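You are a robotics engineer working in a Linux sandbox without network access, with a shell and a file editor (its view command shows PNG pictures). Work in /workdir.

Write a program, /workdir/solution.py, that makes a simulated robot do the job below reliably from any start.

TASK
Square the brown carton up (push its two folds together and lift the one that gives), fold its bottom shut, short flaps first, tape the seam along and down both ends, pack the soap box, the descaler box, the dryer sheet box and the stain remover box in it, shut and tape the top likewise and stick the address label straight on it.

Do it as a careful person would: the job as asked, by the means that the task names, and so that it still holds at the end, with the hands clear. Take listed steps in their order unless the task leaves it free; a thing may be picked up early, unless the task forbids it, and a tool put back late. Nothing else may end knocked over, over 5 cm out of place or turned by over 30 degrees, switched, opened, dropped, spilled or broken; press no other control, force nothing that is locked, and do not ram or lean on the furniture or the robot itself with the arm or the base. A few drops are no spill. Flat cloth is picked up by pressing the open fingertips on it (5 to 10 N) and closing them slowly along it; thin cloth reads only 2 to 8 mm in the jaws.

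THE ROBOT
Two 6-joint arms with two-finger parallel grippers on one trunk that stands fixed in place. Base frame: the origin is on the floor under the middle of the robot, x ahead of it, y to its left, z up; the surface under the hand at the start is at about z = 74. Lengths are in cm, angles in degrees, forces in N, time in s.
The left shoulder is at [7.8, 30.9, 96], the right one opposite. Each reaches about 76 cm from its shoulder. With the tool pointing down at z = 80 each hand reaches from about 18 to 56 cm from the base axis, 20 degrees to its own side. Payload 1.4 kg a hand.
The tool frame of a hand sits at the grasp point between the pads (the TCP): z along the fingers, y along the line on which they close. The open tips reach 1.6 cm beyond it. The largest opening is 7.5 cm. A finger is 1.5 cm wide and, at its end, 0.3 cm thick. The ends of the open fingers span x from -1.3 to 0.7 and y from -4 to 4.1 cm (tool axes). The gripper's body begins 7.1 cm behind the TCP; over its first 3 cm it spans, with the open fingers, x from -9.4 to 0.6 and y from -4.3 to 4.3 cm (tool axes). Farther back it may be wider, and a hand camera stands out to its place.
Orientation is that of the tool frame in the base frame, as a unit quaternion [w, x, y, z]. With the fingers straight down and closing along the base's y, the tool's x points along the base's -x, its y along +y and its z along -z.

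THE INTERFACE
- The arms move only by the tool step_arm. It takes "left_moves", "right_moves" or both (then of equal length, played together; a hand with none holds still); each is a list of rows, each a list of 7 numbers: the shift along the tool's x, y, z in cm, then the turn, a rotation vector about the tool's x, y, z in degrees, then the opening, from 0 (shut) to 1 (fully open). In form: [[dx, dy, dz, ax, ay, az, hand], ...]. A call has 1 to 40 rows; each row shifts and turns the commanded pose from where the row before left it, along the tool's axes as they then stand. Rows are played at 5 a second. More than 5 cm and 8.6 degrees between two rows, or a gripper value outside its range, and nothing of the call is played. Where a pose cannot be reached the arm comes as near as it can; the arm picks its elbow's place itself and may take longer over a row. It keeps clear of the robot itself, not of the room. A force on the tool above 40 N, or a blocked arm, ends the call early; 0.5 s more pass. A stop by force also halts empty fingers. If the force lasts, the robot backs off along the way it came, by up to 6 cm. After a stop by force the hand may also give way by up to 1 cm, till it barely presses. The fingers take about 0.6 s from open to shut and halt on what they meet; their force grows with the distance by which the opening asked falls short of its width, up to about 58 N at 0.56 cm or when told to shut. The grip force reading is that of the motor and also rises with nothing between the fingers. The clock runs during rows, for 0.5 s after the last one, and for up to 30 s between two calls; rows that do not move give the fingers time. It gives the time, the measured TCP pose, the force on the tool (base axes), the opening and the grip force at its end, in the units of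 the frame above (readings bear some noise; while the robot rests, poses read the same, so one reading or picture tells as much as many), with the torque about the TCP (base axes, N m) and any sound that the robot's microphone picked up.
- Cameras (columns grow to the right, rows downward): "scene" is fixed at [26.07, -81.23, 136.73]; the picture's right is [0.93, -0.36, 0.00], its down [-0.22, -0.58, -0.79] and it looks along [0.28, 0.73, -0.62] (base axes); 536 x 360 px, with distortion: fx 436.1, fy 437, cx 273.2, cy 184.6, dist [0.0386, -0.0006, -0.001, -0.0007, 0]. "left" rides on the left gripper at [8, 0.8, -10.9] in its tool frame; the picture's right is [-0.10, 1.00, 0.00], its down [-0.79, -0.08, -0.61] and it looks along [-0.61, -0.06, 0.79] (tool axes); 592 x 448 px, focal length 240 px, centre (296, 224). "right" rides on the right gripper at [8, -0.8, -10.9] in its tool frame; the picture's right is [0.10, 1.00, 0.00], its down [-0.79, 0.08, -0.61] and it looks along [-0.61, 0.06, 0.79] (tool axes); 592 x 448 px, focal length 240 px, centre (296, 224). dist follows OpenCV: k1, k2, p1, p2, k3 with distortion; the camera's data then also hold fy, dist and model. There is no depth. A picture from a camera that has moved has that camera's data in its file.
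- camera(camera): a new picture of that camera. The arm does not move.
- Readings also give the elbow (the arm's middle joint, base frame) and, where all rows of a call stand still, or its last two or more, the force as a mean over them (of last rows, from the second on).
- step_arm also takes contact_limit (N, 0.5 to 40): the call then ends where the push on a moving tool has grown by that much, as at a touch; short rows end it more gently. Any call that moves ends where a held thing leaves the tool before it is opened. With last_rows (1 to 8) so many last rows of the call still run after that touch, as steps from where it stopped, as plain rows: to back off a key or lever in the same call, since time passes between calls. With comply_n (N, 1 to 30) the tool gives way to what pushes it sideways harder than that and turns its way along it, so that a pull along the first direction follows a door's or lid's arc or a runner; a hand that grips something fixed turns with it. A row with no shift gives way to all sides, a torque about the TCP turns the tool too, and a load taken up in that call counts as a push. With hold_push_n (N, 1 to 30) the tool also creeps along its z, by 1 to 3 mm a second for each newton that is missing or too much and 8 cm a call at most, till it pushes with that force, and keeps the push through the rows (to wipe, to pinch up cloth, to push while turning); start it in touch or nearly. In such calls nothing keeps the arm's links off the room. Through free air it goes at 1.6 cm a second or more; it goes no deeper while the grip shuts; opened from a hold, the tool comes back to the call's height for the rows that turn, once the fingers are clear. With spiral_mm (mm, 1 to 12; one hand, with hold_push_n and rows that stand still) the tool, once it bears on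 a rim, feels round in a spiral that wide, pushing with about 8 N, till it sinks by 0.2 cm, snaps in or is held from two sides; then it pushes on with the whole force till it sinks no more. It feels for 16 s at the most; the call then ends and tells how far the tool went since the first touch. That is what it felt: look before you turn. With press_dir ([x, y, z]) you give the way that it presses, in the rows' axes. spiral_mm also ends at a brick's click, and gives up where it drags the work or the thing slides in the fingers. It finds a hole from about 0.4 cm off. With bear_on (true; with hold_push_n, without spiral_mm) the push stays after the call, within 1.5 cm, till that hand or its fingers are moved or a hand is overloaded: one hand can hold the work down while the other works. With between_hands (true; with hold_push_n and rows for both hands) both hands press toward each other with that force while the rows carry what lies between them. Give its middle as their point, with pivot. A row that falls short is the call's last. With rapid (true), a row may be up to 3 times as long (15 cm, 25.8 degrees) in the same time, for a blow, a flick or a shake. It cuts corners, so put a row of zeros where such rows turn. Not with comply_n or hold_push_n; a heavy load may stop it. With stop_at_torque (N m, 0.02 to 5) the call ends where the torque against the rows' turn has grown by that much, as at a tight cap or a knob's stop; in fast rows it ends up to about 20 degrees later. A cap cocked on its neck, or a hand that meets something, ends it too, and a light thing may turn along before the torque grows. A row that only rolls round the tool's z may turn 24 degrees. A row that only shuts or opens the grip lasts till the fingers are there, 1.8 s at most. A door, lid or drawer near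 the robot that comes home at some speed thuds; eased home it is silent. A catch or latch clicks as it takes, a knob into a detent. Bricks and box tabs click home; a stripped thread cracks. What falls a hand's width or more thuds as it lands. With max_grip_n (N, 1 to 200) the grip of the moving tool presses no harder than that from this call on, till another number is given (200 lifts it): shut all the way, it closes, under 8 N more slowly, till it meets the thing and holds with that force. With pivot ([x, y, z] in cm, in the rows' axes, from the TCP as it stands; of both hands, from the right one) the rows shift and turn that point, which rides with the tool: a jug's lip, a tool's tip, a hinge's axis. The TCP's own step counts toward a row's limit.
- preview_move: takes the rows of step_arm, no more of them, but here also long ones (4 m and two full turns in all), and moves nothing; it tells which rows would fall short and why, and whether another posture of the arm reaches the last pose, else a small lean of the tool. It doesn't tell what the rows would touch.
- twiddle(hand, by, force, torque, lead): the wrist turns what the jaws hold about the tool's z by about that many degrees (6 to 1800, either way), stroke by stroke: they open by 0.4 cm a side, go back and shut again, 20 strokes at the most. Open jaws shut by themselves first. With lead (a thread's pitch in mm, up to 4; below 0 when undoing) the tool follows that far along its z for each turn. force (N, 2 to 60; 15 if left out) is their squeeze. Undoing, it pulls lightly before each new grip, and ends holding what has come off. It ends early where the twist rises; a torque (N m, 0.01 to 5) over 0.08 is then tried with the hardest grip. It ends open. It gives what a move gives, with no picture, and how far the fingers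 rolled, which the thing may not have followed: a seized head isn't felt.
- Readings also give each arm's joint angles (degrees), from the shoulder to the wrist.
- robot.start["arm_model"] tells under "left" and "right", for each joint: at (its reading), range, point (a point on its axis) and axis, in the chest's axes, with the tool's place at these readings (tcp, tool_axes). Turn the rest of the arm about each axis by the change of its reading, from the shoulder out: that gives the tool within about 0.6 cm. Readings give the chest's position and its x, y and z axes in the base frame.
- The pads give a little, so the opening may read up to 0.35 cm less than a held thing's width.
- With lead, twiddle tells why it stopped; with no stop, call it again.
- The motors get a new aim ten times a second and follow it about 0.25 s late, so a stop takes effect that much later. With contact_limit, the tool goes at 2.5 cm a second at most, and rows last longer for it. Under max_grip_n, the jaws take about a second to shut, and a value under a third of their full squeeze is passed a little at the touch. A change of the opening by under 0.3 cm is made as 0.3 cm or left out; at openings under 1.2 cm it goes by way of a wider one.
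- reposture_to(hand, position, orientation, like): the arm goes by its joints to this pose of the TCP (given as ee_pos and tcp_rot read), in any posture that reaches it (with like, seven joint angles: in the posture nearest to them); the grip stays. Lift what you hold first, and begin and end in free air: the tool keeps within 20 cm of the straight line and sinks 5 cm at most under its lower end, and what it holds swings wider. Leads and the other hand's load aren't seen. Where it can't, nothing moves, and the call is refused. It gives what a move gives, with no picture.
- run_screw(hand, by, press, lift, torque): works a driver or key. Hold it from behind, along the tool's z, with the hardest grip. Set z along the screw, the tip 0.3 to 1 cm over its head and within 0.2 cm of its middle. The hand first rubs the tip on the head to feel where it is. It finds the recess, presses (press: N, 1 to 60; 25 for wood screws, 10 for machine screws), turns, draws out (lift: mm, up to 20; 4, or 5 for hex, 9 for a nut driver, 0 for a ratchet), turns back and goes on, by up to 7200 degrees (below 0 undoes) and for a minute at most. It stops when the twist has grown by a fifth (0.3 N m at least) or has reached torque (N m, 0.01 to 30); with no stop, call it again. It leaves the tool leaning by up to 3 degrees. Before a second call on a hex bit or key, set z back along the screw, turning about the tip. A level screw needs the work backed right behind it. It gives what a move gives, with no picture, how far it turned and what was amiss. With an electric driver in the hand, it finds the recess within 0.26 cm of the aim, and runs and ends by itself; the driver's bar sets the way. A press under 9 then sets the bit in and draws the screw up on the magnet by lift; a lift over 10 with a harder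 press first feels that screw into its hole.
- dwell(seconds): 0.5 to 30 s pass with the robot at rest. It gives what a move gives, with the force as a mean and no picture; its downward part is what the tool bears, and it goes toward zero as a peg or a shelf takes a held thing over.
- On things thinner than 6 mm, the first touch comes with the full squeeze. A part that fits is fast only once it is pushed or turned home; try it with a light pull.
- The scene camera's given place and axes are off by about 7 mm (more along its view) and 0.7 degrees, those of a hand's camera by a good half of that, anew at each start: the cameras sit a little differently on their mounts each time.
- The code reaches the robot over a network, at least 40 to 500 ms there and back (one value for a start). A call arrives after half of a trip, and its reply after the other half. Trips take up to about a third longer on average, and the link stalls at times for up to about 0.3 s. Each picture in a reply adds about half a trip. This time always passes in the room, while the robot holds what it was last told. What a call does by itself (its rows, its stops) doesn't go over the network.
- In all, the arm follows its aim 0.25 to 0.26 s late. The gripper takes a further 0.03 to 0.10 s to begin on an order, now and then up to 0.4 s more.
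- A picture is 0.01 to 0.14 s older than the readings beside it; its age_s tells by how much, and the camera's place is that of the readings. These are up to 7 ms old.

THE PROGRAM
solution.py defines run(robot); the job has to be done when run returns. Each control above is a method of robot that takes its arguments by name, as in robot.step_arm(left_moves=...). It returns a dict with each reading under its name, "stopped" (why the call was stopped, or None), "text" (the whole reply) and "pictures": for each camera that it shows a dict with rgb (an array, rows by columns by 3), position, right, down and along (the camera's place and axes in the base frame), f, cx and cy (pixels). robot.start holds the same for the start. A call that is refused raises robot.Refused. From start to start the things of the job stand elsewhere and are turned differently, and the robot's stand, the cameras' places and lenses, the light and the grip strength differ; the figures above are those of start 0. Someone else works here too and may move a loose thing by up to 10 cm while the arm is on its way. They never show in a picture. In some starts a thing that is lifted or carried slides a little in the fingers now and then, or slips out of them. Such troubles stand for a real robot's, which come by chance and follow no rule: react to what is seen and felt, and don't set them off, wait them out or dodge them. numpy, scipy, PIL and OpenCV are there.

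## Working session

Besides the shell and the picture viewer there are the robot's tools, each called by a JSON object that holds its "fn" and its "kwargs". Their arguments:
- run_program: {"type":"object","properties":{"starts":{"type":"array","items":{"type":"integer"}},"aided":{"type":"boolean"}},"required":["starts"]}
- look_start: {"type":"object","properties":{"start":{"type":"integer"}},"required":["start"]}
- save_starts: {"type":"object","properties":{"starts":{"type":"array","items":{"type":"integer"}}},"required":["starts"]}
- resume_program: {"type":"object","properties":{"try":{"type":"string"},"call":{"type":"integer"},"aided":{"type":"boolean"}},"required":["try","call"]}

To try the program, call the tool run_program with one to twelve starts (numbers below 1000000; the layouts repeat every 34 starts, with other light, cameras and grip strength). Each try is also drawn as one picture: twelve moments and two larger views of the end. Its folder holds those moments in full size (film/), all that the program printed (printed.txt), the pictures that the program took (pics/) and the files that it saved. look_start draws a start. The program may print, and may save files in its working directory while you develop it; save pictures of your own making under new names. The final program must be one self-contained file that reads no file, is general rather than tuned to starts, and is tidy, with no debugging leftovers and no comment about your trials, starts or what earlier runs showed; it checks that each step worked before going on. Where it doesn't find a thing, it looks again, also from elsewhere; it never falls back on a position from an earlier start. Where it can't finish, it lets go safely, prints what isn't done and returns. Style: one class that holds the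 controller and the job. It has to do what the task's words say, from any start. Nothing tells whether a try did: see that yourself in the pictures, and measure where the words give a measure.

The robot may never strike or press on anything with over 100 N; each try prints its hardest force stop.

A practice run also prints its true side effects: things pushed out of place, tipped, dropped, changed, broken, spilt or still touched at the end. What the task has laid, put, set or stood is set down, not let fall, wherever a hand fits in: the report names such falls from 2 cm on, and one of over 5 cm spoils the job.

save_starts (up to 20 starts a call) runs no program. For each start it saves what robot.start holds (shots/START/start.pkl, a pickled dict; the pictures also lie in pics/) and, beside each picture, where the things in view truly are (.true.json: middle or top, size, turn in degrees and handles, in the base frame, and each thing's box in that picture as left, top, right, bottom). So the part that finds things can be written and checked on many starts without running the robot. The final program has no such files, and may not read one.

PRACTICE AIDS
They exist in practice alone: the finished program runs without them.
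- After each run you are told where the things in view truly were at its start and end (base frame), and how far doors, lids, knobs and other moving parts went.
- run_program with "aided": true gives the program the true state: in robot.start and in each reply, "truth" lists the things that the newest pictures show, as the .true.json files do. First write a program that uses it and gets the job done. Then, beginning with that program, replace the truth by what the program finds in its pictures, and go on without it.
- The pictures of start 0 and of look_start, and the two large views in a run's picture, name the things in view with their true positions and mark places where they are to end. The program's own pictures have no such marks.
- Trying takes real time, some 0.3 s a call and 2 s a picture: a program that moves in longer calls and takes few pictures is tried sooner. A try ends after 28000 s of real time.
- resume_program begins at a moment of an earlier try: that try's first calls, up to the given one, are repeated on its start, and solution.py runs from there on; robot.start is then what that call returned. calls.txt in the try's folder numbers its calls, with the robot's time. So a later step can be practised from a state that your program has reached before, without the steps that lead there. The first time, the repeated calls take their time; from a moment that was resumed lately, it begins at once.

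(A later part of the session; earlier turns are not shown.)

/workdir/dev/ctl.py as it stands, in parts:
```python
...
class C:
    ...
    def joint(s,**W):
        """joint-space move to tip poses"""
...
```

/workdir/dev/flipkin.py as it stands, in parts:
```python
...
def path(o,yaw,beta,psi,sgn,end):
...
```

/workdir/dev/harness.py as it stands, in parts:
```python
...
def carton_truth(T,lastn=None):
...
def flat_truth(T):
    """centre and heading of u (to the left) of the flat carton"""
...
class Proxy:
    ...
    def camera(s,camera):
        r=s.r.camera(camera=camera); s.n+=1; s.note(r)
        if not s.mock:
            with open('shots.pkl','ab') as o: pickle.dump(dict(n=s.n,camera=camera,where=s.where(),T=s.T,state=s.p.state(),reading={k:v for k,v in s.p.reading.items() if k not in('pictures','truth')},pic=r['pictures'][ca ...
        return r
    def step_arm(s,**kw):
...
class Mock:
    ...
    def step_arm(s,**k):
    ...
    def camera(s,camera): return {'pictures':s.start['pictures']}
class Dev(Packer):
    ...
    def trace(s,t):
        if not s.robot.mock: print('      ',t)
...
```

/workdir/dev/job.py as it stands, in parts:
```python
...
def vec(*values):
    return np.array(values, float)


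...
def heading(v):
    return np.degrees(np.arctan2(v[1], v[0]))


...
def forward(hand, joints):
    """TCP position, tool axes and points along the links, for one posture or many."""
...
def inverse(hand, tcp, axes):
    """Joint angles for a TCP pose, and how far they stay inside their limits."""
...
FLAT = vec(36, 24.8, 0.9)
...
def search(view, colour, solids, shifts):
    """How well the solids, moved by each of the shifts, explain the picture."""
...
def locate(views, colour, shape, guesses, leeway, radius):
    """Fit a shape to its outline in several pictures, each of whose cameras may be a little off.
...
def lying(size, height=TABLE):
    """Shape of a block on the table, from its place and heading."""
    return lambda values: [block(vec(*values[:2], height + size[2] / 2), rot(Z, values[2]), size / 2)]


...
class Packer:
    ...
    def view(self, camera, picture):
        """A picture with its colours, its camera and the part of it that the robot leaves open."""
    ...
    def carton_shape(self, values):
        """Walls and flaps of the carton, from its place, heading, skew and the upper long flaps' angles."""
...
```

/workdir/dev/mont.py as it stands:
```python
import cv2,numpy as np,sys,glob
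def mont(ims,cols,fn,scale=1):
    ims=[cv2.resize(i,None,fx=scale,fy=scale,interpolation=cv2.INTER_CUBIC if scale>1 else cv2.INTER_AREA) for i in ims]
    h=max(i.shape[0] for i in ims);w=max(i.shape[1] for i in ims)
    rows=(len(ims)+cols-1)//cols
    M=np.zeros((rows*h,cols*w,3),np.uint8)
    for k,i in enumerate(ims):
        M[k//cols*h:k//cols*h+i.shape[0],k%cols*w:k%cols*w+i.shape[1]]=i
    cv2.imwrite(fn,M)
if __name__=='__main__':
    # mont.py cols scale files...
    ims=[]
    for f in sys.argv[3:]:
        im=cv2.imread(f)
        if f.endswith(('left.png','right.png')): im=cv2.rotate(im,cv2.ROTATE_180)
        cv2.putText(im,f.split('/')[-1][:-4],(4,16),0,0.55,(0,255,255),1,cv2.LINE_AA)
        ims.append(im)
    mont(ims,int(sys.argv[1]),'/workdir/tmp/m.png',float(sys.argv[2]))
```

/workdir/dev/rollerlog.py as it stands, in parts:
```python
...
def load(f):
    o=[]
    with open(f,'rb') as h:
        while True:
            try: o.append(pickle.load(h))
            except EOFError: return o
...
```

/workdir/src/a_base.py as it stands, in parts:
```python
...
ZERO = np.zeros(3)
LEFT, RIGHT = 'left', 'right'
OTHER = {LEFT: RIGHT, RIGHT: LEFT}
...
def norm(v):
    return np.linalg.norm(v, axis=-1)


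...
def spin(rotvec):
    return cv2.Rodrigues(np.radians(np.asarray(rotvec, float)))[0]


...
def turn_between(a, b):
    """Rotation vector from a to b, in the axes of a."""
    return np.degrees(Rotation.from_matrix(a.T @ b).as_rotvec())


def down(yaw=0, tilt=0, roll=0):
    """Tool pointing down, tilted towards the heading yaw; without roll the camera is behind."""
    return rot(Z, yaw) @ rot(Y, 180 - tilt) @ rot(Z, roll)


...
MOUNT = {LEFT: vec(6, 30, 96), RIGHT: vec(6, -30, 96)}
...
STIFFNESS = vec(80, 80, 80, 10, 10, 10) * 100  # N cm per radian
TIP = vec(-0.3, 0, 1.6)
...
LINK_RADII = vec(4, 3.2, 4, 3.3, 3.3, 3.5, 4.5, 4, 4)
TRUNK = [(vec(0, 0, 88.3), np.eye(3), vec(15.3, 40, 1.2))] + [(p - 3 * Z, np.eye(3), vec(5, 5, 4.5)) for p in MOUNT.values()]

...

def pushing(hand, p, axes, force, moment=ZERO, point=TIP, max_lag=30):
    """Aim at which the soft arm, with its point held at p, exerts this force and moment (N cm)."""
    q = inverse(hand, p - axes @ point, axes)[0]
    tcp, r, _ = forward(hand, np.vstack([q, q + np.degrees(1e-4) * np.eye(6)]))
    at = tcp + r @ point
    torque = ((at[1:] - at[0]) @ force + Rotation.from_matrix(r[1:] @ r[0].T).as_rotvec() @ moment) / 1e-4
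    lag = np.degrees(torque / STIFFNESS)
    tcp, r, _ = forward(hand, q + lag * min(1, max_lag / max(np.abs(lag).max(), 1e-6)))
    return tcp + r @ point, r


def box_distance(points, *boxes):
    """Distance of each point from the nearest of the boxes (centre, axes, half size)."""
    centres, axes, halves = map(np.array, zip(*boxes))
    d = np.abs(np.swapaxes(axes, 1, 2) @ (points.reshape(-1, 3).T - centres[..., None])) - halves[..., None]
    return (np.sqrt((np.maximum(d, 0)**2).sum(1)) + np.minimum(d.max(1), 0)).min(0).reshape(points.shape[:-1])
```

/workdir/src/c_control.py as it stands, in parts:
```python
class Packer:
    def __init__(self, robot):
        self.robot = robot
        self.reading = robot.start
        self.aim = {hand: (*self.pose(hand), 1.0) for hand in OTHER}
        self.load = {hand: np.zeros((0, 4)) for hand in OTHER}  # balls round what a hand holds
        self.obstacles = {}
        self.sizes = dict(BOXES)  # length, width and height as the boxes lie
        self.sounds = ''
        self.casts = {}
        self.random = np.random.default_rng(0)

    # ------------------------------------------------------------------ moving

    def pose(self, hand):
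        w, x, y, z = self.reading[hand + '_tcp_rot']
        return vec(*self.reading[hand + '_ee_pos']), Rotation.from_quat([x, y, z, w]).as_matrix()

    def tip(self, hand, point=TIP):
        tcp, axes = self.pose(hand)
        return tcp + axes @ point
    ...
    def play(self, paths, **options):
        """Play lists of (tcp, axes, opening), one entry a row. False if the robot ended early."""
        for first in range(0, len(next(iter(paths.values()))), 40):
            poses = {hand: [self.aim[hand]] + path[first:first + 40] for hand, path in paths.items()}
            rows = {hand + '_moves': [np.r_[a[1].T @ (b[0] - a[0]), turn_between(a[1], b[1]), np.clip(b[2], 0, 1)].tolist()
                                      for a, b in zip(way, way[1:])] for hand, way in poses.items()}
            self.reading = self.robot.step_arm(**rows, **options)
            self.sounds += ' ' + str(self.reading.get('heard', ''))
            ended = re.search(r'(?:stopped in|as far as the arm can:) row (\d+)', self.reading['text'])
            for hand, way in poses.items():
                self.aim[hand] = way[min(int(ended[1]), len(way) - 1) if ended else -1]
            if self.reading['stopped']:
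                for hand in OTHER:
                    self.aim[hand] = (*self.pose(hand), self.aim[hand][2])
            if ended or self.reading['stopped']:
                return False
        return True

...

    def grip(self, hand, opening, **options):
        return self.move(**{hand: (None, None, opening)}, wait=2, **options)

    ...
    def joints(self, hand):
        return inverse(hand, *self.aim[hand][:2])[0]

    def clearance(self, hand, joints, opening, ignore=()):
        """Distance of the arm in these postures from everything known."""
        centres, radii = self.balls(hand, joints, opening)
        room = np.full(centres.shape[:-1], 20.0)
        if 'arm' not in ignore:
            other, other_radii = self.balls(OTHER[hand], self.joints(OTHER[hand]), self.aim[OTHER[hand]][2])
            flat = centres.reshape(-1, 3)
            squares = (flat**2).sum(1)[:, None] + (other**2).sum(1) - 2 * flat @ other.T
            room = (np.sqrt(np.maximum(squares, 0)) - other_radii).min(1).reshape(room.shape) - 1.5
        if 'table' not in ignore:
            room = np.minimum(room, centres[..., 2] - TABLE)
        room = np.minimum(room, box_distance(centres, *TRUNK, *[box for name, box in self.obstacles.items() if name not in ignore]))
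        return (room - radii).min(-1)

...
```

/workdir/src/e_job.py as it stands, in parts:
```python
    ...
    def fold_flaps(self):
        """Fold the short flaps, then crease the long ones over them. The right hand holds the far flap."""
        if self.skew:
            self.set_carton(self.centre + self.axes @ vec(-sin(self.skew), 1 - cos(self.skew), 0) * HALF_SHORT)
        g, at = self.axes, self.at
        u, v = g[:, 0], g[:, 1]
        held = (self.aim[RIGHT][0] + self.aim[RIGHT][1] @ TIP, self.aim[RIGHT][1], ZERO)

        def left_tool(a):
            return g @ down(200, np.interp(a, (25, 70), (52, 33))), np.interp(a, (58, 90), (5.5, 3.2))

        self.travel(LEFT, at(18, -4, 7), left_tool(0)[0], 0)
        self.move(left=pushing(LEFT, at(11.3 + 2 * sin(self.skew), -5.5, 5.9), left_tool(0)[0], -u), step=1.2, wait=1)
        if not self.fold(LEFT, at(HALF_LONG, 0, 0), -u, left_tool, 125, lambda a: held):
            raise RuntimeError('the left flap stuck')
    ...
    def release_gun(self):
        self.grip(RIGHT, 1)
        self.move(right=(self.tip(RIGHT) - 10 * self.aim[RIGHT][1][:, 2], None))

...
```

```bash
cd /workdir; ls runs/071_start8; cat > dev/nudge.py <<'E'
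"""camera errors from the true carton pose"""
import sys; sys.path.insert(0,'/workdir/dev')
from harness import *
def shots(d):
    f=open(f'/workdir/runs/{d}/shots.pkl','rb')
    while True:
        try: yield pickle.load(f)
        except EOFError: return
class R0:
    def __init__(s,st): s.start=st
def packer(sh):
    p=Packer(R0(sh['reading'])); p.__dict__.update(sh['state']); return p
if __name__=='__main__':
  for d in sys.argv[1:]:
    print(d)
    for sh in shots(d):
        p=packer(sh); v=p.view(sh['camera'],sh['pic']); c,R,sk,fl,n=carton_truth(sh['T'])
        if abs(sk)>80:
            c,yaw=flat_truth(sh['T']); sol=lying(FLAT)(vec(*c[:2],yaw))
        else:
            for flip in (np.diag([1,1,1]),np.diag([1,-1,-1]),np.diag([-1,-1,1]),np.diag([-1,1,-1])):
                if np.trace(p.axes.T@R@flip)>2: break
            R=R@flip; sk*=-flip[0,0]*flip[1,1]; p.axes=R; p.centre=c
            sol=p.carton_shape(vec(*c[:2],heading(R[:,0]),sk,*p.upper[2:]))
        if v.camera!='scene': v.firmness=np.diag(1/vec(4,4,4,1,1,1)**2)
        c0=sol[0].mean(0)
        f=locate([v],'carton',lambda x:[s+vec(*x,0) for s in sol],[vec(0,0)],(0.01,0.01),0) 
        # allow a wide start
        best=None
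        for dx in (-2,0,2):
          for dy in (-2,0,2):
            w=SimpleNamespace(**vars(v)); 
            g=locate([w],'carton',lambda x:[s+vec(*x,0) for s in sol],[vec(0,0)],(0.01,0.01),0) if (dx,dy)==(0,0) else None
            if g and (best is None or g.found>best.found): best=g
        f=best; nu=f.views[0].nudge
        np.set_printoptions(precision=1)
        print(sh['n'],v.camera[0],'q%.2f'%f.found,'rot',nu[:3],'shift',nu[3:].round(2),'+-',np.sqrt(np.diag(f.covariance))[5:],'' if v.camera=='scene' else (p.joints(v.camera).round(),'tool rot',p.pose(v.camera)[1].T@nu[:3]))
E
export OMP_NUM_THREADS=1 OPENBLAS_NUM_THREADS=1; python dev/nudge.py 071_start3 071_start16 071_start8 | sed 's/array//g'
```

```text
bring_to_work_spot.pkl
calls.txt
clear_space.pkl
film
film.png
log.pkl
pics
printed.txt
shots.pkl
solution.py
square_up.pkl
survey.pkl
071_start3
3 l q0.94 rot [ 3.6 -1.  -1.9] shift [0.5 0.2 0.7] +- [0.3 0.4 0.4] (([-53.,  10.,  81.,  73., -16., -44.]), 'tool rot', ([-2.7, -0.5,  3.2]))
4 r q0.91 rot [ 2.6  0.4 -0.9] shift [ 0.1 -0.9 -0.6] +- [0.3 0.3 0.6] (([-37.,  -9., 101.,  70., -12., -31.]), 'tool rot', ([-2. ,  0.6,  1.8]))
5 s q0.86 rot [0. 0. 0.] shift [-0.2 -1.2  0.3] +- [0.5 0.3 0.5] 
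8 l q0.93 rot [ 2.8  0.8 -1.9] shift [0.4 0.4 0.2] +- [0.4 0.2 0.7] (([ -6., -20., 109.,  69.,  -2.,  -5.]), 'tool rot', ([-1.9,  0.8,  2.8]))
9 r q0.94 rot [ 1.5  0.6 -1.3] shift [ 0.2 -0.8  0.5] +- [0.2 0.5 0.3] (([ 31., -13., 104.,  69.,  10.,  26.]), 'tool rot', ([-1. ,  0.5,  1.8]))
10 s q0.87 rot [ 0.   0.2 -0.1] shift [-0.1 -0.7 -0.1] +- [0.4 0.4 0.4] 
13 l q0.83 rot [ 2.4 -0.3 -2.3] shift [ 0.7 -0.3 -0.7] +- [0.3 0.1 0.2] (([-15.,  40.,  93.,  38.,  27., -17.]), 'tool rot', ([-2.4,  0.8,  2.1]))
14 r q0.79 rot [ 1.9  0.2 -0.6] shift [ 0.3  0.1 -0.6] +- [0.4 0.1 0.2] (([-10.,  42.,  91.,  52., -25., -11.]), 'tool rot', ([-1.9, -0.1,  0.6]))
27 s q0.88 rot [-0.3 -0.1  0.1] shift [-0.1 -0.4 -0.1] +- [0.5 0.4 0.5] 
28 l q0.91 rot [ 3.2 -0.6 -0.3] shift [ 0.   0.2 -0.2] +- [0.4 0.3 0.4] (([-17., -27., 123.,  46.,  27.,  31.]), 'tool rot', ([-1.4,  2.4,  1.8]))
29 r q0.95 rot [ 0.7  1.1 -0.6] shift [-0.2 -0.3 -0.2] +- [0.3 0.2 0.4] (([ -6.,  -4., 104.,  69., -44., -74.]), 'tool rot', ([-0.5, -0.3,  1.3]))
40 s q0.93 rot [-0.2 -0.1  0.1] shift [-0.1 -0.3  0.1] +- [0.4 0.4 0.4] 
41 l q0.94 rot [ 2.7 -0.9 -0.3] shift [ 0.2  0.5 -0.3] +- [0.4 0.2 0.3] (([-34.,  -2., 105.,  35.,  21.,  22.]), 'tool rot', ([-1.2,  2.1,  1.6]))
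42 r q0.87 rot [ 0.8  1.1 -0.5] shift [-0.1 -0.3  0.1] +- [0.4 0.3 0.4] (([-30.,  -8., 107.,  74., -45., -81.]), 'tool rot', ([-0.6, -0. ,  1.3]))
50 s q0.94 rot [-0.3 -0.2  0.4] shift [-0.  -0.5  0.1] +- [0.4 0.3 0.4] 
51 l q0.91 rot [ 3.7 -1.  -0.6] shift [0.  0.3 0.5] +- [0.4 0.3 0.5] (([-33., -16., 117.,  39.,  24.,  26.]), 'tool rot', ([-1.2,  3. ,  2.1]))
071_start16
3 l q0.89 rot [0.9 1.5 0.2] shift [0.  0.1 0.4] +- [0.4 0.5 0.3] (([-53.,  10.,  81.,  73., -16., -44.]), 'tool rot', ([-0.7,  1.6,  0.1]))
4 r q0.87 rot [ 1.4 -1.4  0.4] shift [-0.4 -0.9 -1.1] +- [0.4 0.3 0.3] (([-37.,  -9., 101.,  70., -12., -31.]), 'tool rot', ([-1.5, -1.3,  0.2]))
5 s q0.90 rot [ 0.1 -0.2  0.2] shift [0.2 0.4 0.1] +- [0.5 0.5 0.5] 
8 l q0.92 rot [-0.5 -0.7  0.8] shift [-0.2 -0.6  0.1] +- [0.5 0.5 0.9] (([ -6., -20., 109.,  69.,  -2.,  -5.]), 'tool rot', ([ 0.1, -0.7, -1. ]))
9 r q0.86 rot [ 1.  -2.2  0.4] shift [-0.2 -0.6  0.2] +- [0.4 0.4 0.4] (([ 31., -13., 104.,  69.,  10.,  26.]), 'tool rot', ([-0.9, -2.3, -0. ]))
10 s q0.86 rot [ 0.2 -0.4  0.2] shift [0.1 0.3 0. ] +- [0.5 0.5 0.5] 
13 l q0.83 rot [-0.2  1.   0.5] shift [0.1 0.6 0.2] +- [0.6 0.5 0.5] (([-19.,  68.,  43.,  63.,  36.,   3.]), 'tool rot', ([ 0.4,  0.4, -1. ]))
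14 r q0.78 rot [ 0.4 -1.9 -0.5] shift [-0.5 -0.1 -0.5] +- [0.3 0.2 0.2] (([-22.,  17., 131.,  29., -25.,   5.]), 'tool rot', ([-1.2, -1.5, -0.2]))
27 s q0.90 rot [ 0.1 -0.1  0.3] shift [0.1 0.3 0.1] +- [0.5 0.5 0.5] 
28 l q0.91 rot [-0.2  1.2 -0.1] shift [0.2 0.  0.3] +- [0.4 0.3 0.4] (([-25., -17., 118.,  40.,  24.,  26.]), 'tool rot', ([ 0.9,  0.4, -0.7]))
29 r q0.81 rot [ 0.  -1.3  0.6] shift [-0.4 -0.1 -0.2] +- [0.3 0.2 0.2] (([-15.,  -6., 105.,  71., -44., -77.]), 'tool rot', ([ 0.4, -0.5, -1.3]))
40 s q0.92 rot [ 0.2 -0.2  0.2] shift [0.2 0.2 0. ] +- [0.5 0.5 0.5] 
41 l q0.89 rot [-0.7  1.3 -0. ] shift [ 0.2  0.4 -0.5] +- [0.3 0.3 0.3] (([-37.,   4., 100.,  35.,  20.,  22.]), 'tool rot', ([ 1. , -0.1, -1. ]))
42 r q0.91 rot [ 0.3 -1.   0.6] shift [-0.2 -0.6  0. ] +- [0.4 0.3 0.3] (([-18.,  -8., 106.,  65., -36., -63.]), 'tool rot', ([ 0.1, -0.9, -0.8]))
50 s q0.77 rot [0.  0.  0.3] shift [0.2 0.2 0.1] +- [0.5 0.5 0.5] 
51 l q0.91 rot [-0.7  1.4 -0.8] shift [0.1 0.4 0. ] +- [0.4 0.3 0.5] (([-33., -16., 117.,  39.,  24.,  26.]), 'tool rot', ([ 1.6, -0.1, -0.5]))
071_start8
3 l q0.94 rot [-4.5 -0.9  0.3] shift [-0.4 -0.5  0.7] +- [0.4 0.3 0.5] (([-53.,  10.,  81.,  73., -16., -44.]), 'tool rot', ([ 3.9, -1.5, -1.8]))
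4 r q0.92 rot [0.9 3.2 0.6] shift [ 0.  -0.9 -0.3] +- [0.5 0.4 0.6] (([-37.,  -9., 101.,  70., -12., -31.]), 'tool rot', ([-0.9,  3.3, -0.3]))
5 s q0.88 rot [-0.2  0.1 -0.2] shift [-0.2  0.1  0. ] +- [0.5 0.4 0.5] 
8 l q0.00 rot [0. 0. 0.] shift [0. 0. 0.] +- [1. 1. 1.] (([ -6., -20., 109.,  69.,  -2.,  -5.]), 'tool rot', ([0., 0., 0.]))
9 r q0.91 rot [-3.   1.5 -0.6] shift [ 0.1 -0.6  0.8] +- [0.3 0.5 0.4] (([ 31., -13., 104.,  69.,  10.,  26.]), 'tool rot', ([ 2.9,  1.7, -0.6]))
10 s q0.88 rot [-0.2  0.2  0. ] shift [-0.1 -0.3 -0.1] +- [0.5 0.5 0.5] 
13 l q0.18 rot [-0.1  0.3  0.2] shift [-0.1 -0.1  0. ] +- [0.7 0.9 1. ] (([-32.,  25., 127.,  -3.,  17., -65.]), 'tool rot', ([-0. ,  0.2, -0.3]))
14 r q0.81 rot [-1.   3.  -0.6] shift [-0.8 -0.6 -0.4] +- [0.7 0.4 0.3] (([-14.,  66.,  45.,  66., -34., -36.]), 'tool rot', ([0.3, 2.6, 1.9]))
27 s q0.72 rot [-0.2  0.1 -0.2] shift [-0.1 -0.1  0.1] +- [0.5 0.5 0.6] 
28 l q0.23 rot [-0.2  0.2 -0.7] shift [-0. -0.  0.] +- [0.9 1.  1. ] (([-28., -15., 116.,  39.,  23.,  26.]), 'tool rot', ([ 0.6, -0.1,  0.3]))
29 r q0.90 rot [-1.4  2.7 -0.9] shift [-0.  -0.   0.1] +- [0.4 0.3 0.5] (([-20.,  -8., 107.,  74., -45., -81.]), 'tool rot', ([-0.7,  2.4,  1.9]))
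```

```bash
cd /workdir; cat > dev/calib.py <<'E'
import sys; sys.path.insert(0,'/workdir/dev')
from nudge import *
def jac(hand,q):
    tcp,r,_=forward(hand,np.vstack([q,q+0.01*np.eye(6)]))
    return np.vstack([np.degrees(Rotation.from_matrix(r[1:]@r[0].T).as_rotvec()).T,(tcp[1:]-tcp[0]).T])/0.01
def solids_of(p,sh):
    c,R,sk,fl,n=carton_truth(sh['T'])
    if abs(sk)>80:
        c,yaw=flat_truth(sh['T']); return None
    for flip in (np.diag([1,1,1]),np.diag([1,-1,-1]),np.diag([-1,-1,1]),np.diag([-1,1,-1])):
        if np.trace(p.axes.T@R@flip)>2: break
    R=R@flip; sk*=-flip[0,0]*flip[1,1]; p.axes=R; p.centre=c
    return p.carton_shape(vec(*c[:2],heading(R[:,0]),sk,*p.upper[2:]))
if __name__=='__main__':
  for d in sys.argv[1:]:
    print(d); D={LEFT:[],RIGHT:[]}
    for sh in shots(d):
        if sh['camera']=='scene': continue
        p=packer(sh); v=p.view(sh['camera'],sh['pic']); sol=solids_of(p,sh)
        if sol is None:
            c,yaw=flat_truth(sh['T']); sol=lying(FLAT)(vec(*c[:2],yaw))
        v.firmness=np.diag(1/vec(5,5,5,2,2,2)**2)
        f=locate([v],'carton',lambda x:[s+vec(*x,0) for s in sol],[vec(0,0)],(0.01,0.01),0)
        if f.found<0.7: continue
        h=v.camera; q=inverse(h,*p.pose(h))[0]
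        D[h].append((sh['n'],q,f.views[0].nudge,f.covariance[2:,2:],p.pose(h)[1]))
    for h in D:
        A=[];b=[]
        for n,q,nu,C,R in D[h]:
            W=np.linalg.cholesky(np.linalg.inv(C+np.diag(vec(.4,.4,.4,.15,.15,.15)**2))).T
            A.append(W@jac(h,q)); b.append(W@nu)
        A=np.vstack(A+[np.eye(6)/4]); b=np.concatenate(b+[np.zeros(6)]); o=np.linalg.lstsq(A,b,rcond=None)[0]
        print(h,'offsets',o,'+-',np.sqrt(np.diag(np.linalg.inv(A.T@A))),'chi',np.sqrt(np.mean((A@o-b)**2)).round(2))
        for n,q,nu,C,R in D[h]: print('   ',n,'model',jac(h,q)@o,'res',nu-jac(h,q)@o)
        if h==LEFT: print('   at fold', jac(h,vec(-32,25,127,-3,17,-65))@o)
E
export OMP_NUM_THREADS=1 OPENBLAS_NUM_THREADS=1; python dev/calib.py 071_start3 071_start16 071_start8 | sed 's/array//g'
```

```text
071_start3
left offsets [-1.   1.3 -2.3  2.3 -2.8  1.6] +- [0.2 0.4 0.7 0.5 0.3 0.3] chi 0.98
    3 model [ 3.3 -1.4 -1.7  0.1  0.3  0.3] res [ 0.6  0.5 -0.1  0.4 -0.2  0.6]
    8 model [ 3.3  1.1 -1.4 -0.1  0.5  0.5] res [-0.4  0.2 -0.5  0.6  0.   0.1]
    13 model [ 3.  -0.1 -2.   0.1  0.1 -0.5] res [-0.6  0.1 -1.   1.  -0.4 -0.2]
    28 model [ 3.1 -0.3 -0.5  0.3  0.3  0.2] res [ 0.1 -0.3  0.2 -0.2 -0.1 -0.4]
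    41 model [ 3.  -1.1 -0.3  0.3  0.  -0. ] res [-0.3  0.2 -0.  -0.1  0.5 -0.4]
    51 model [ 3.  -1.1 -0.4  0.4  0.1  0.1] res [ 0.9  0.1 -0.2 -0.3  0.2  0.5]
   at fold [ 3.1 -0.9 -0.9  0.3 -0.1 -0.6]
right offsets [-0.7  0.5 -0.8  0.9 -0.4  0.7] +- [0.2 0.5 0.7 0.5 0.2 0.3] chi 1.24
    4 model [ 0.9  0.3 -1.2 -0.2 -0.1  0.1] res [ 1.9 -0.2  0.5  0.3 -0.9 -1.1]
    9 model [ 0.2  0.7 -1.2  0.  -0.1  0.1] res [ 1.7 -0.1  0.1  0.2 -1.   0.3]
    14 model [ 0.5  0.9 -1.4  0.  -0.3  0.1] res [ 1.4 -0.6  0.9  0.4  0.4 -0.7]
    29 model [ 0.6  1.1 -1.1  0.  -0.2  0.2] res [ 0.2 -0.   0.4 -0.2 -0.1 -0.5]
    42 model [ 0.9  0.8 -1.2 -0.1 -0.2  0.2] res [-0.   0.3  0.7  0.  -0.1 -0.1]
071_start16
left offsets [ 0.7  0.9 -1.5  1.5  1.   0. ] +- [0.2 0.4 0.8 0.6 0.2 0.3] chi 0.73
    3 model [0.2 1.3 0.4 0.1 0.1 0.1] res [ 0.9  0.2 -0.2 -0.1 -0.2  0.5]
    8 model [-0.8  1.   0.3 -0.1  0.   0.3] res [ 0.5 -2.   0.7 -0.4 -0.8 -0.2]
    13 model [-0.6  1.2  0.6  0.1  0.4  0.1] res [ 0.7 -0.3  0.2 -0.2  0.4  0.4]
    28 model [-0.3  1.2  0.1  0.1  0.1  0.2] res [-0.1 -0.  -0.2  0.1  0.  -0. ]
    41 model [-0.   1.2  0.1  0.2  0.1  0.1] res [-1.   0.2 -0.3  0.1  0.5 -0.7]
    51 model [-0.1  1.2  0.1  0.1  0.1  0.2] res [-0.7  0.2 -1.   0.1  0.4 -0.3]
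   at fold [-0.2  1.2  0.2  0.4  0.1 -0. ]
right offsets [-0.9 -1.9  2.  -1.3 -0.4 -0.7] +- [0.2 0.5 0.6 0.4 0.2 0.3] chi 1.35
    4 model [-0.7 -1.1 -0.  -0.5 -0.1 -0.1] res [ 2.2 -0.4  0.4 -0.  -0.9 -1.1]
    9 model [ 0.6 -0.8 -0.  -0.2 -0.5 -0.2] res [ 0.6 -1.6  0.6 -0.  -0.3  0.3]
    14 model [-0.2 -1.4 -0.2 -0.4 -0.2  0.2] res [ 0.6 -0.6 -0.4 -0.1  0.2 -0.6]
    29 model [-0.1 -1.6 -0.3 -0.3 -0.2 -0.1] res [ 0.2  0.2  0.8 -0.2  0.1 -0.1]
    42 model [-0.3 -1.5 -0.2 -0.4 -0.2 -0.1] res [ 1.4  0.4  0.9  0.2 -0.7 -0.2]
071_start8
left offsets [ 0.1 -2.2  0.6 -1.7  2.  -0.9] +- [1.1 1.1 2.2 1.6 1.  1.1] chi 0.3
    3 model [-4.2 -0.5  0.3 -0.3 -0.6  1.1] res [-0.2 -0.4 -0.  -0.1  0.  -0.3]
   at fold [-3.5 -1.5 -0.2  0.3 -0.8  1.8]
right offsets [-0.3  2.1 -3.1  3.6  1.7 -0.3] +- [0.2 0.5 0.7 0.5 0.2 0.3] chi 0.8
    4 model [ 0.1  3.  -0.5 -0.5 -0.4  0.4] res [ 1.4  0.3  1.5  1.  -0.9 -1.2]
    9 model [-2.8  1.4 -0.5  0.1 -0.7  0.5] res [ 0.2  0.5  0.3  0.2 -0.3  0.5]
    14 model [-1.   2.7 -0.1 -0.7 -0.5 -0.6] res [ 0.2 -0.7 -1.2 -1.  -0.6  0.3]
    29 model [-0.8  2.8 -0.2 -0.2 -0.5  0.2] res [-0.7 -0.  -0.8  0.1  0.6 -0. ]
```

```bash
cd /workdir; ls runs/071_start8/pics | head -30; python dev/mont.py 3 0.8 runs/071_start8/pics/00{3,4,5,8,9}_*.png runs/071_start8/pics/013_*.png
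```

```text
000_left.json
000_left.png
000_right.json
000_right.png
000_scene.json
000_scene.png
003_left.json
003_left.png
004_right.json
004_right.png
005_scene.json
005_scene.png
008_left.json
008_left.png
009_right.json
009_right.png
010_scene.json
010_scene.png
014_left.json
014_left.png
015_right.json
015_right.png
033_scene.json
033_scene.png
034_left.json
034_left.png
035_right.json
035_right.png[ WARN:0@0.071] global loadsave.cpp:275 findDecoder imread_('runs/071_start8/pics/013_*.png'): can't open/read file: check file path/integrity
Traceback (most recent call last):
  File "/workdir/dev/mont.py", line 18, in <module>
    mont(ims,int(sys.argv[1]),'/workdir/tmp/m.png',float(sys.argv[2]))
    ~~~~^^^^^^^^^^^^^^^^^^^^^^^^^^^^^^^^^^^^^^^^^^^^^^^^^^^^^^^^^^^^^^
  File "/workdir/dev/mont.py", line 3, in mont
    ims=[cv2.resize(i,None,fx=scale,fy=scale,interpolation=cv2.INTER_CUBIC if scale>1 else cv2.INTER_AREA) for i in ims]
         ~~~~~~~~~~^^^^^^^^^^^^^^^^^^^^^^^^^^^^^^^^^^^^^^^^^^^^^^^^^^^^^^^^^^^^^^^^^^^^^^^^^^^^^^^^^^^^^^^
cv2.error: OpenCV(4.12.0) /io/opencv/modules/imgproc/src/resize.cpp:4208: error: (-215:Assertion failed) !ssize.empty() in function 'resize'
```

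```bash
cd /workdir; python dev/mont.py 3 0.8 runs/071_start8/pics/00{3,4,5,8,9}_*.png runs/071_start8/pics/014_*.png
```

```text
(no output)
```

View /workdir/tmp/m.png

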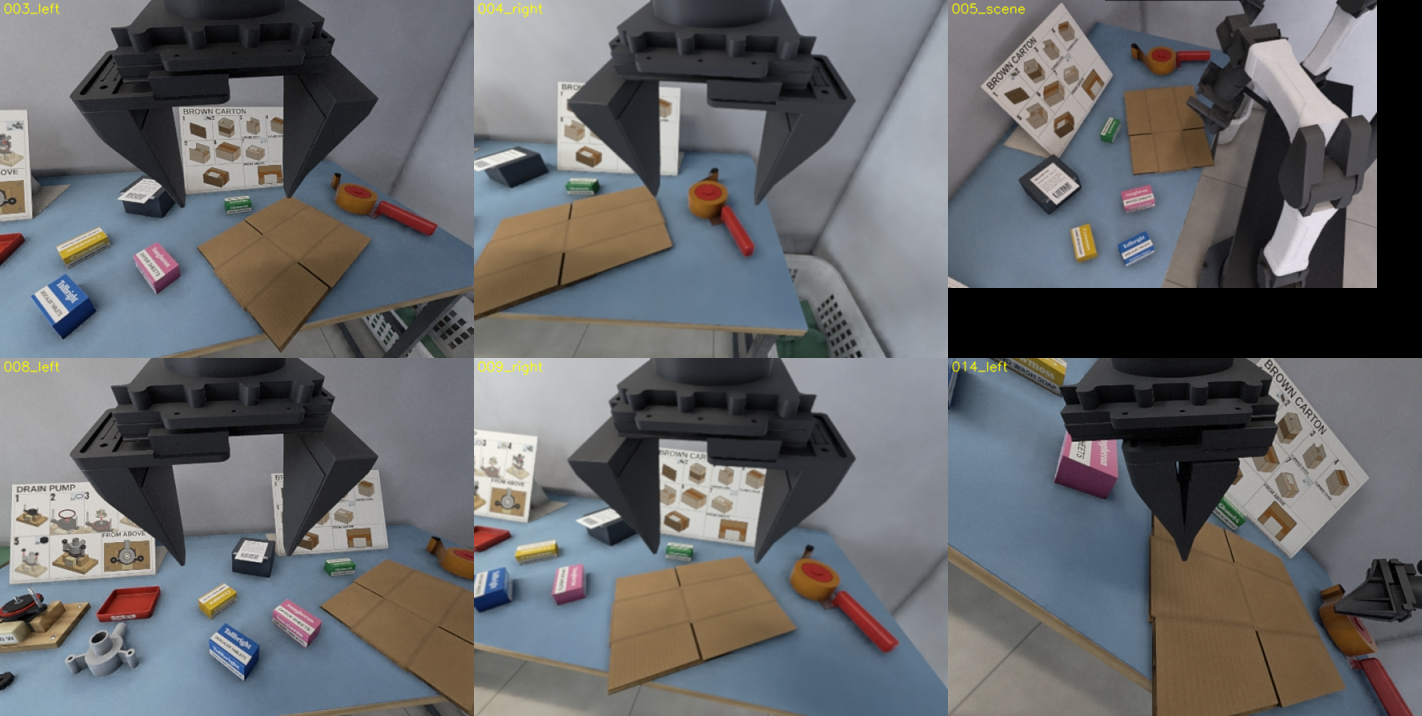

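```bash
cd /workdir
python - <<'E'
f='src/a_base.py'; s=open(f).read()
a=s.index("def pushing("); b=s.index("def box_distance")
s=s[:a]+'''def jacobian(hand, joints, point=ZERO):
    """Turn of the tool and shift of a point on it, for a degree of each joint."""
    tcp, r, _ = forward(hand, np.vstack([joints, joints + 0.01 * np.eye(6)]))
    at = tcp + r @ point
    return np.vstack([Rotation.from_matrix(r[1:] @ r[0].T).as_rotvec(degrees=True).T, (at[1:] - at[0]).T]) / 0.01


def pushing(hand, p, axes, force, moment=ZERO, point=TIP, max_lag=30):
    """Aim at which the soft arm, with its point held at p, exerts this force and moment (N cm)."""
    q = inverse(hand, p - axes @ point, axes)[0]
    lag = np.degrees(np.r_[moment, np.degrees(force)] @ jacobian(hand, q, point) / STIFFNESS)
    tcp, r, _ = forward(hand, q + lag * min(1, max_lag / max(np.abs(lag).max(), 1e-6)))
    return tcp + r @ point, r


'''+s[b:]
s=s.replace('''TRUNK = [''','''# What is learnt from pictures and touches: the offsets of the joints and of the cameras' mounts.
OFFSETS = {LEFT: slice(0, 6), RIGHT: slice(6, 12)}
MOUNTS = {'scene': slice(12, 18), LEFT: slice(18, 24), RIGHT: slice(24, 30)}
ERRORS = vec(*(1.2, 2, 2.5, 2.5, 2.5, 1.5) * 2, *(0.5,) * 5, 0.9, *(0.3, 0.3, 0.3, 0.2, 0.2, 0.4) * 2)
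TRUNK = [''')
open(f,'w').write(s)

f='src/c_control.py'; s=open(f).read()
a=s.index("        self.aim = {hand"); b=s.index("        self.load = {hand")
s=s[:a]+'''        self.errors = SimpleNamespace(mean=np.zeros(30), spread=np.diag(ERRORS**2))
        self.command = {hand: (*self.read_pose(hand), 1.0) for hand in OTHER}
'''+s[b:]
a=s.index("    # ------------------------------------------------------------------ moving"); b=s.index("    def grip(self")
s=s[:a]+'''        for hand in OTHER:  # the offsets turn the tool much more than they shift it
            links = np.zeros((3, 30))
            links[:, OFFSETS[hand]] = jacobian(hand, inverse(hand, vec(40, MOUNT[hand][1] / 2, 86), down())[0])[3:]
            self.learn(links, np.full(3, 0.5), ZERO)

    # ------------------------------------------------------------------ moving

    def learn(self, links, play, value, doubt=0):
        """Take in that links @ errors, but for some play, has this value."""
        mean, spread = self.errors.mean, self.errors.spread
        expected = links @ spread @ links.T + np.diag(play**2)
        gain = spread @ links.T @ np.linalg.inv(expected)
        self.errors = SimpleNamespace(mean=mean + gain @ (value - links @ mean),
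                                      spread=spread + gain @ (doubt - expected) @ gain.T + 0.0003 * np.diag(ERRORS**2))

    def correct(self, hand, tcp, axes, sign=1):
        """The true pose that goes with a read one or, with sign -1, the other way round."""
        q = inverse(hand, tcp, axes)[0]
        (p0, p1), (r0, r1), _ = forward(hand, [q, q + sign * self.errors.mean[OFFSETS[hand]]])
        return tcp + p1 - p0, r1 @ r0.T @ axes

    def read_pose(self, hand):
        w, x, y, z = self.reading[hand + '_tcp_rot']
        return vec(*self.reading[hand + '_ee_pos']), Rotation.from_quat([x, y, z, w]).as_matrix()

    def pose(self, hand):
        return self.correct(hand, *self.read_pose(hand))

    def aim(self, hand, point=TIP):
        """Where the point is told to be, with the tool's axes and opening."""
        tcp, axes = self.correct(hand, *self.command[hand][:2])
        return tcp + axes @ point, axes, self.command[hand][2]

    def tip(self, hand, point=TIP):
        tcp, axes = self.pose(hand)
        return tcp + axes @ point

    def gap(self, hand):
        return self.reading[hand + '_finger_gap']

    def force(self, hand):
        return vec(*self.reading[hand + '_force'])

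    def play(self, paths, **options):
        """Play lists of (tcp, axes, opening), one entry a row. False if the robot ended early."""
        for first in range(0, len(next(iter(paths.values()))), 40):
            poses = {hand: [self.command[hand]] + path[first:first + 40] for hand, path in paths.items()}
            rows = {hand + '_moves': [np.r_[a[1].T @ (b[0] - a[0]), turn_between(a[1], b[1]), np.clip(b[2], 0, 1)].tolist()
                                      for a, b in zip(way, way[1:])] for hand, way in poses.items()}
            self.reading = self.robot.step_arm(**rows, **options)
            self.sounds += ' ' + str(self.reading.get('heard', ''))
            ended = re.search(r'(?:stopped in|as far as the arm can:) row (\\d+)', self.reading['text'])
            for hand, way in poses.items():
                self.command[hand] = way[min(int(ended[1]), len(way) - 1) if ended else -1]
            if self.reading['stopped']:
                for hand in OTHER:
                    self.command[hand] = (*self.read_pose(hand), self.command[hand][2])
            if ended or self.reading['stopped']:
                return False
        return True

    def move(self, left=None, right=None, step=3, turn=7, wait=0, point=TIP, **options):
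        """Straight moves through waypoints (place of the point, axes, opening); None keeps a part."""
        ways = {hand: way if isinstance(way, list) else [way]
                for hand, way in ((LEFT, left), (RIGHT, right)) if way is not None}
        paths, wanted = {hand: [] for hand in ways}, {hand: self.aim(hand, point) for hand in ways}
        for index in range(max(map(len, ways.values()))):
            legs = {}
            for hand, way in ways.items():
                p, axes, opening = wanted[hand] = [old if new is None else new for new, old in
                                                   zip((*way[min(index, len(way) - 1)], None, None), wanted[hand])]
                p0, r0, g0 = (paths[hand] or [self.command[hand]])[-1]
                p1, r1 = self.correct(hand, p - axes @ point, axes, -1)
                legs[hand] = p0 + r0 @ point, p1 + r1 @ point - p0 - r0 @ point, r0, turn_between(r0, r1), g0, opening - g0
            count = max(max(norm(shift) / step, norm(rotvec) / turn, (norm(shift) + np.radians(norm(rotvec)) * norm(point)) / 4.9, 1)
                        for _, shift, _, rotvec, _, _ in legs.values())
            for hand, (p, shift, axes, rotvec, opening, widening) in legs.items():
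                for t in np.linspace(0, 1, int(np.ceil(count - 1e-6)) + 1)[1:]:
                    turned = axes @ spin(rotvec * t)
                    paths[hand].append((p + shift * t - turned @ point, turned, opening + widening * t))
        return self.play({hand: path + path[-1:] * wait for hand, path in paths.items()}, **options)

'''+s[b:]
s=s.replace("        self.random = np.random.default_rng(0)\n\n        for hand","        self.random = np.random.default_rng(0)\n        for hand")
s=s.replace("        return inverse(hand, *self.aim[hand][:2])[0]","        return inverse(hand, *self.command[hand][:2])[0] + self.errors.mean[OFFSETS[hand]]")
s=s.replace("self.aim[OTHER[hand]][2]","self.command[OTHER[hand]][2]").replace("self.aim[hand][2]","self.command[hand][2]")
open(f,'w').write(s)

f='src/e_job.py'; s=open(f).read()
s=s.replace("held = (self.aim[RIGHT][0] + self.aim[RIGHT][1] @ TIP, self.aim[RIGHT][1], ZERO)","held = (*self.aim(RIGHT)[:2], ZERO)")
s=s.replace("self.aim[RIGHT][1][:, 2]","self.aim(RIGHT)[1][:, 2]")
open(f,'w').write(s)
E
grep -n "aim\[" src/*.py dev/harness.py | cut -c1-150; sed -n 1,20p src/c_control.py
```

```text
dev/harness.py:61:            P,R,g=aim[h]
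dev/harness.py:63:            aim[h]=(P,R,g)
dev/harness.py:71:                m=inverse(h,*p.aim[h][:2])
dev/harness.py:74:                    c=p.clearance(h,m[0],p.aim[h][2],ignore=list(p.obstacles)+['table'])
dev/harness.py:76:                        a,ra=p.balls(h,m[0],p.aim[h][2]); b,rb=p.balls(OTHER[h],p.joints(OTHER[h]),p.aim[OTHER[h]][2])
dev/harness.py:82:            if h+'_moves' in kw: o+=f' {h[0].upper()}{p.tip(h)} e{norm(p.pose(h)[0]-p.aim[h][0]):.1f} F{norm(p.force(h)):.0f} g{p.ga
dev/harness.py:106:            p,R,g=s.p.aim[h]

class Packer:
    def __init__(self, robot):
        self.robot = robot
        self.reading = robot.start
        self.errors = SimpleNamespace(mean=np.zeros(30), spread=np.diag(ERRORS**2))
        self.command = {hand: (*self.read_pose(hand), 1.0) for hand in OTHER}
        self.load = {hand: np.zeros((0, 4)) for hand in OTHER}  # balls round what a hand holds
        self.obstacles = {}
        self.sizes = dict(BOXES)  # length, width and height as the boxes lie
        self.sounds = ''
        self.casts = {}
        self.random = np.random.default_rng(0)
        for hand in OTHER:  # the offsets turn the tool much more than they shift it
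            links = np.zeros((3, 30))
            links[:, OFFSETS[hand]] = jacobian(hand, inverse(hand, vec(40, MOUNT[hand][1] / 2, 86), down())[0])[3:]
            self.learn(links, np.full(3, 0.5), ZERO)

    # ------------------------------------------------------------------ moving
```

```bash
cd /workdir; ls runs/070*/pics | tr '\n' ' '; python - <<'E'
import cv2,glob,sys
sys.path.insert(0,'dev')
from mont import mont
ims=[]
for f,(x,y) in (('runs/071_start8/pics/003_left.png',(410,205)),('runs/071_start8/pics/008_left.png',(275,200)),('runs/071_start8/pics/005_scene.png',(130,230)),('runs/071_start16/pics/008_left.png',(296,224)),('runs/071_start3/pics/008_left.png',(296,224)),('runs/071_start3/pics/005_scene.png',(296,180))):
    im=cv2.imread(f)
    if 'scene' not in f: 
        im=cv2.rotate(im,cv2.ROTATE_180); x,y=592-x,448-y
    ims.append(im[max(0,y-110):y+110,max(0,x-130):x+130])
mont(ims,3,'tmp/m.png',1.8)
E
```

```text
446_scene.json 446_scene.png 453_scene.json 453_scene.png 454_right.json 454_right.png 456_scene.json 456_scene.png 458_scene.json 458_scene.png 460_scene.json 460_scene.png 461_right.json 461_right.png 464_scene.json 464_scene.png 466_scene.json 466_scene.png 468_scene.json 468_scene.png 473_scene.json 473_scene.png 474_right.json 474_right.png 
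```

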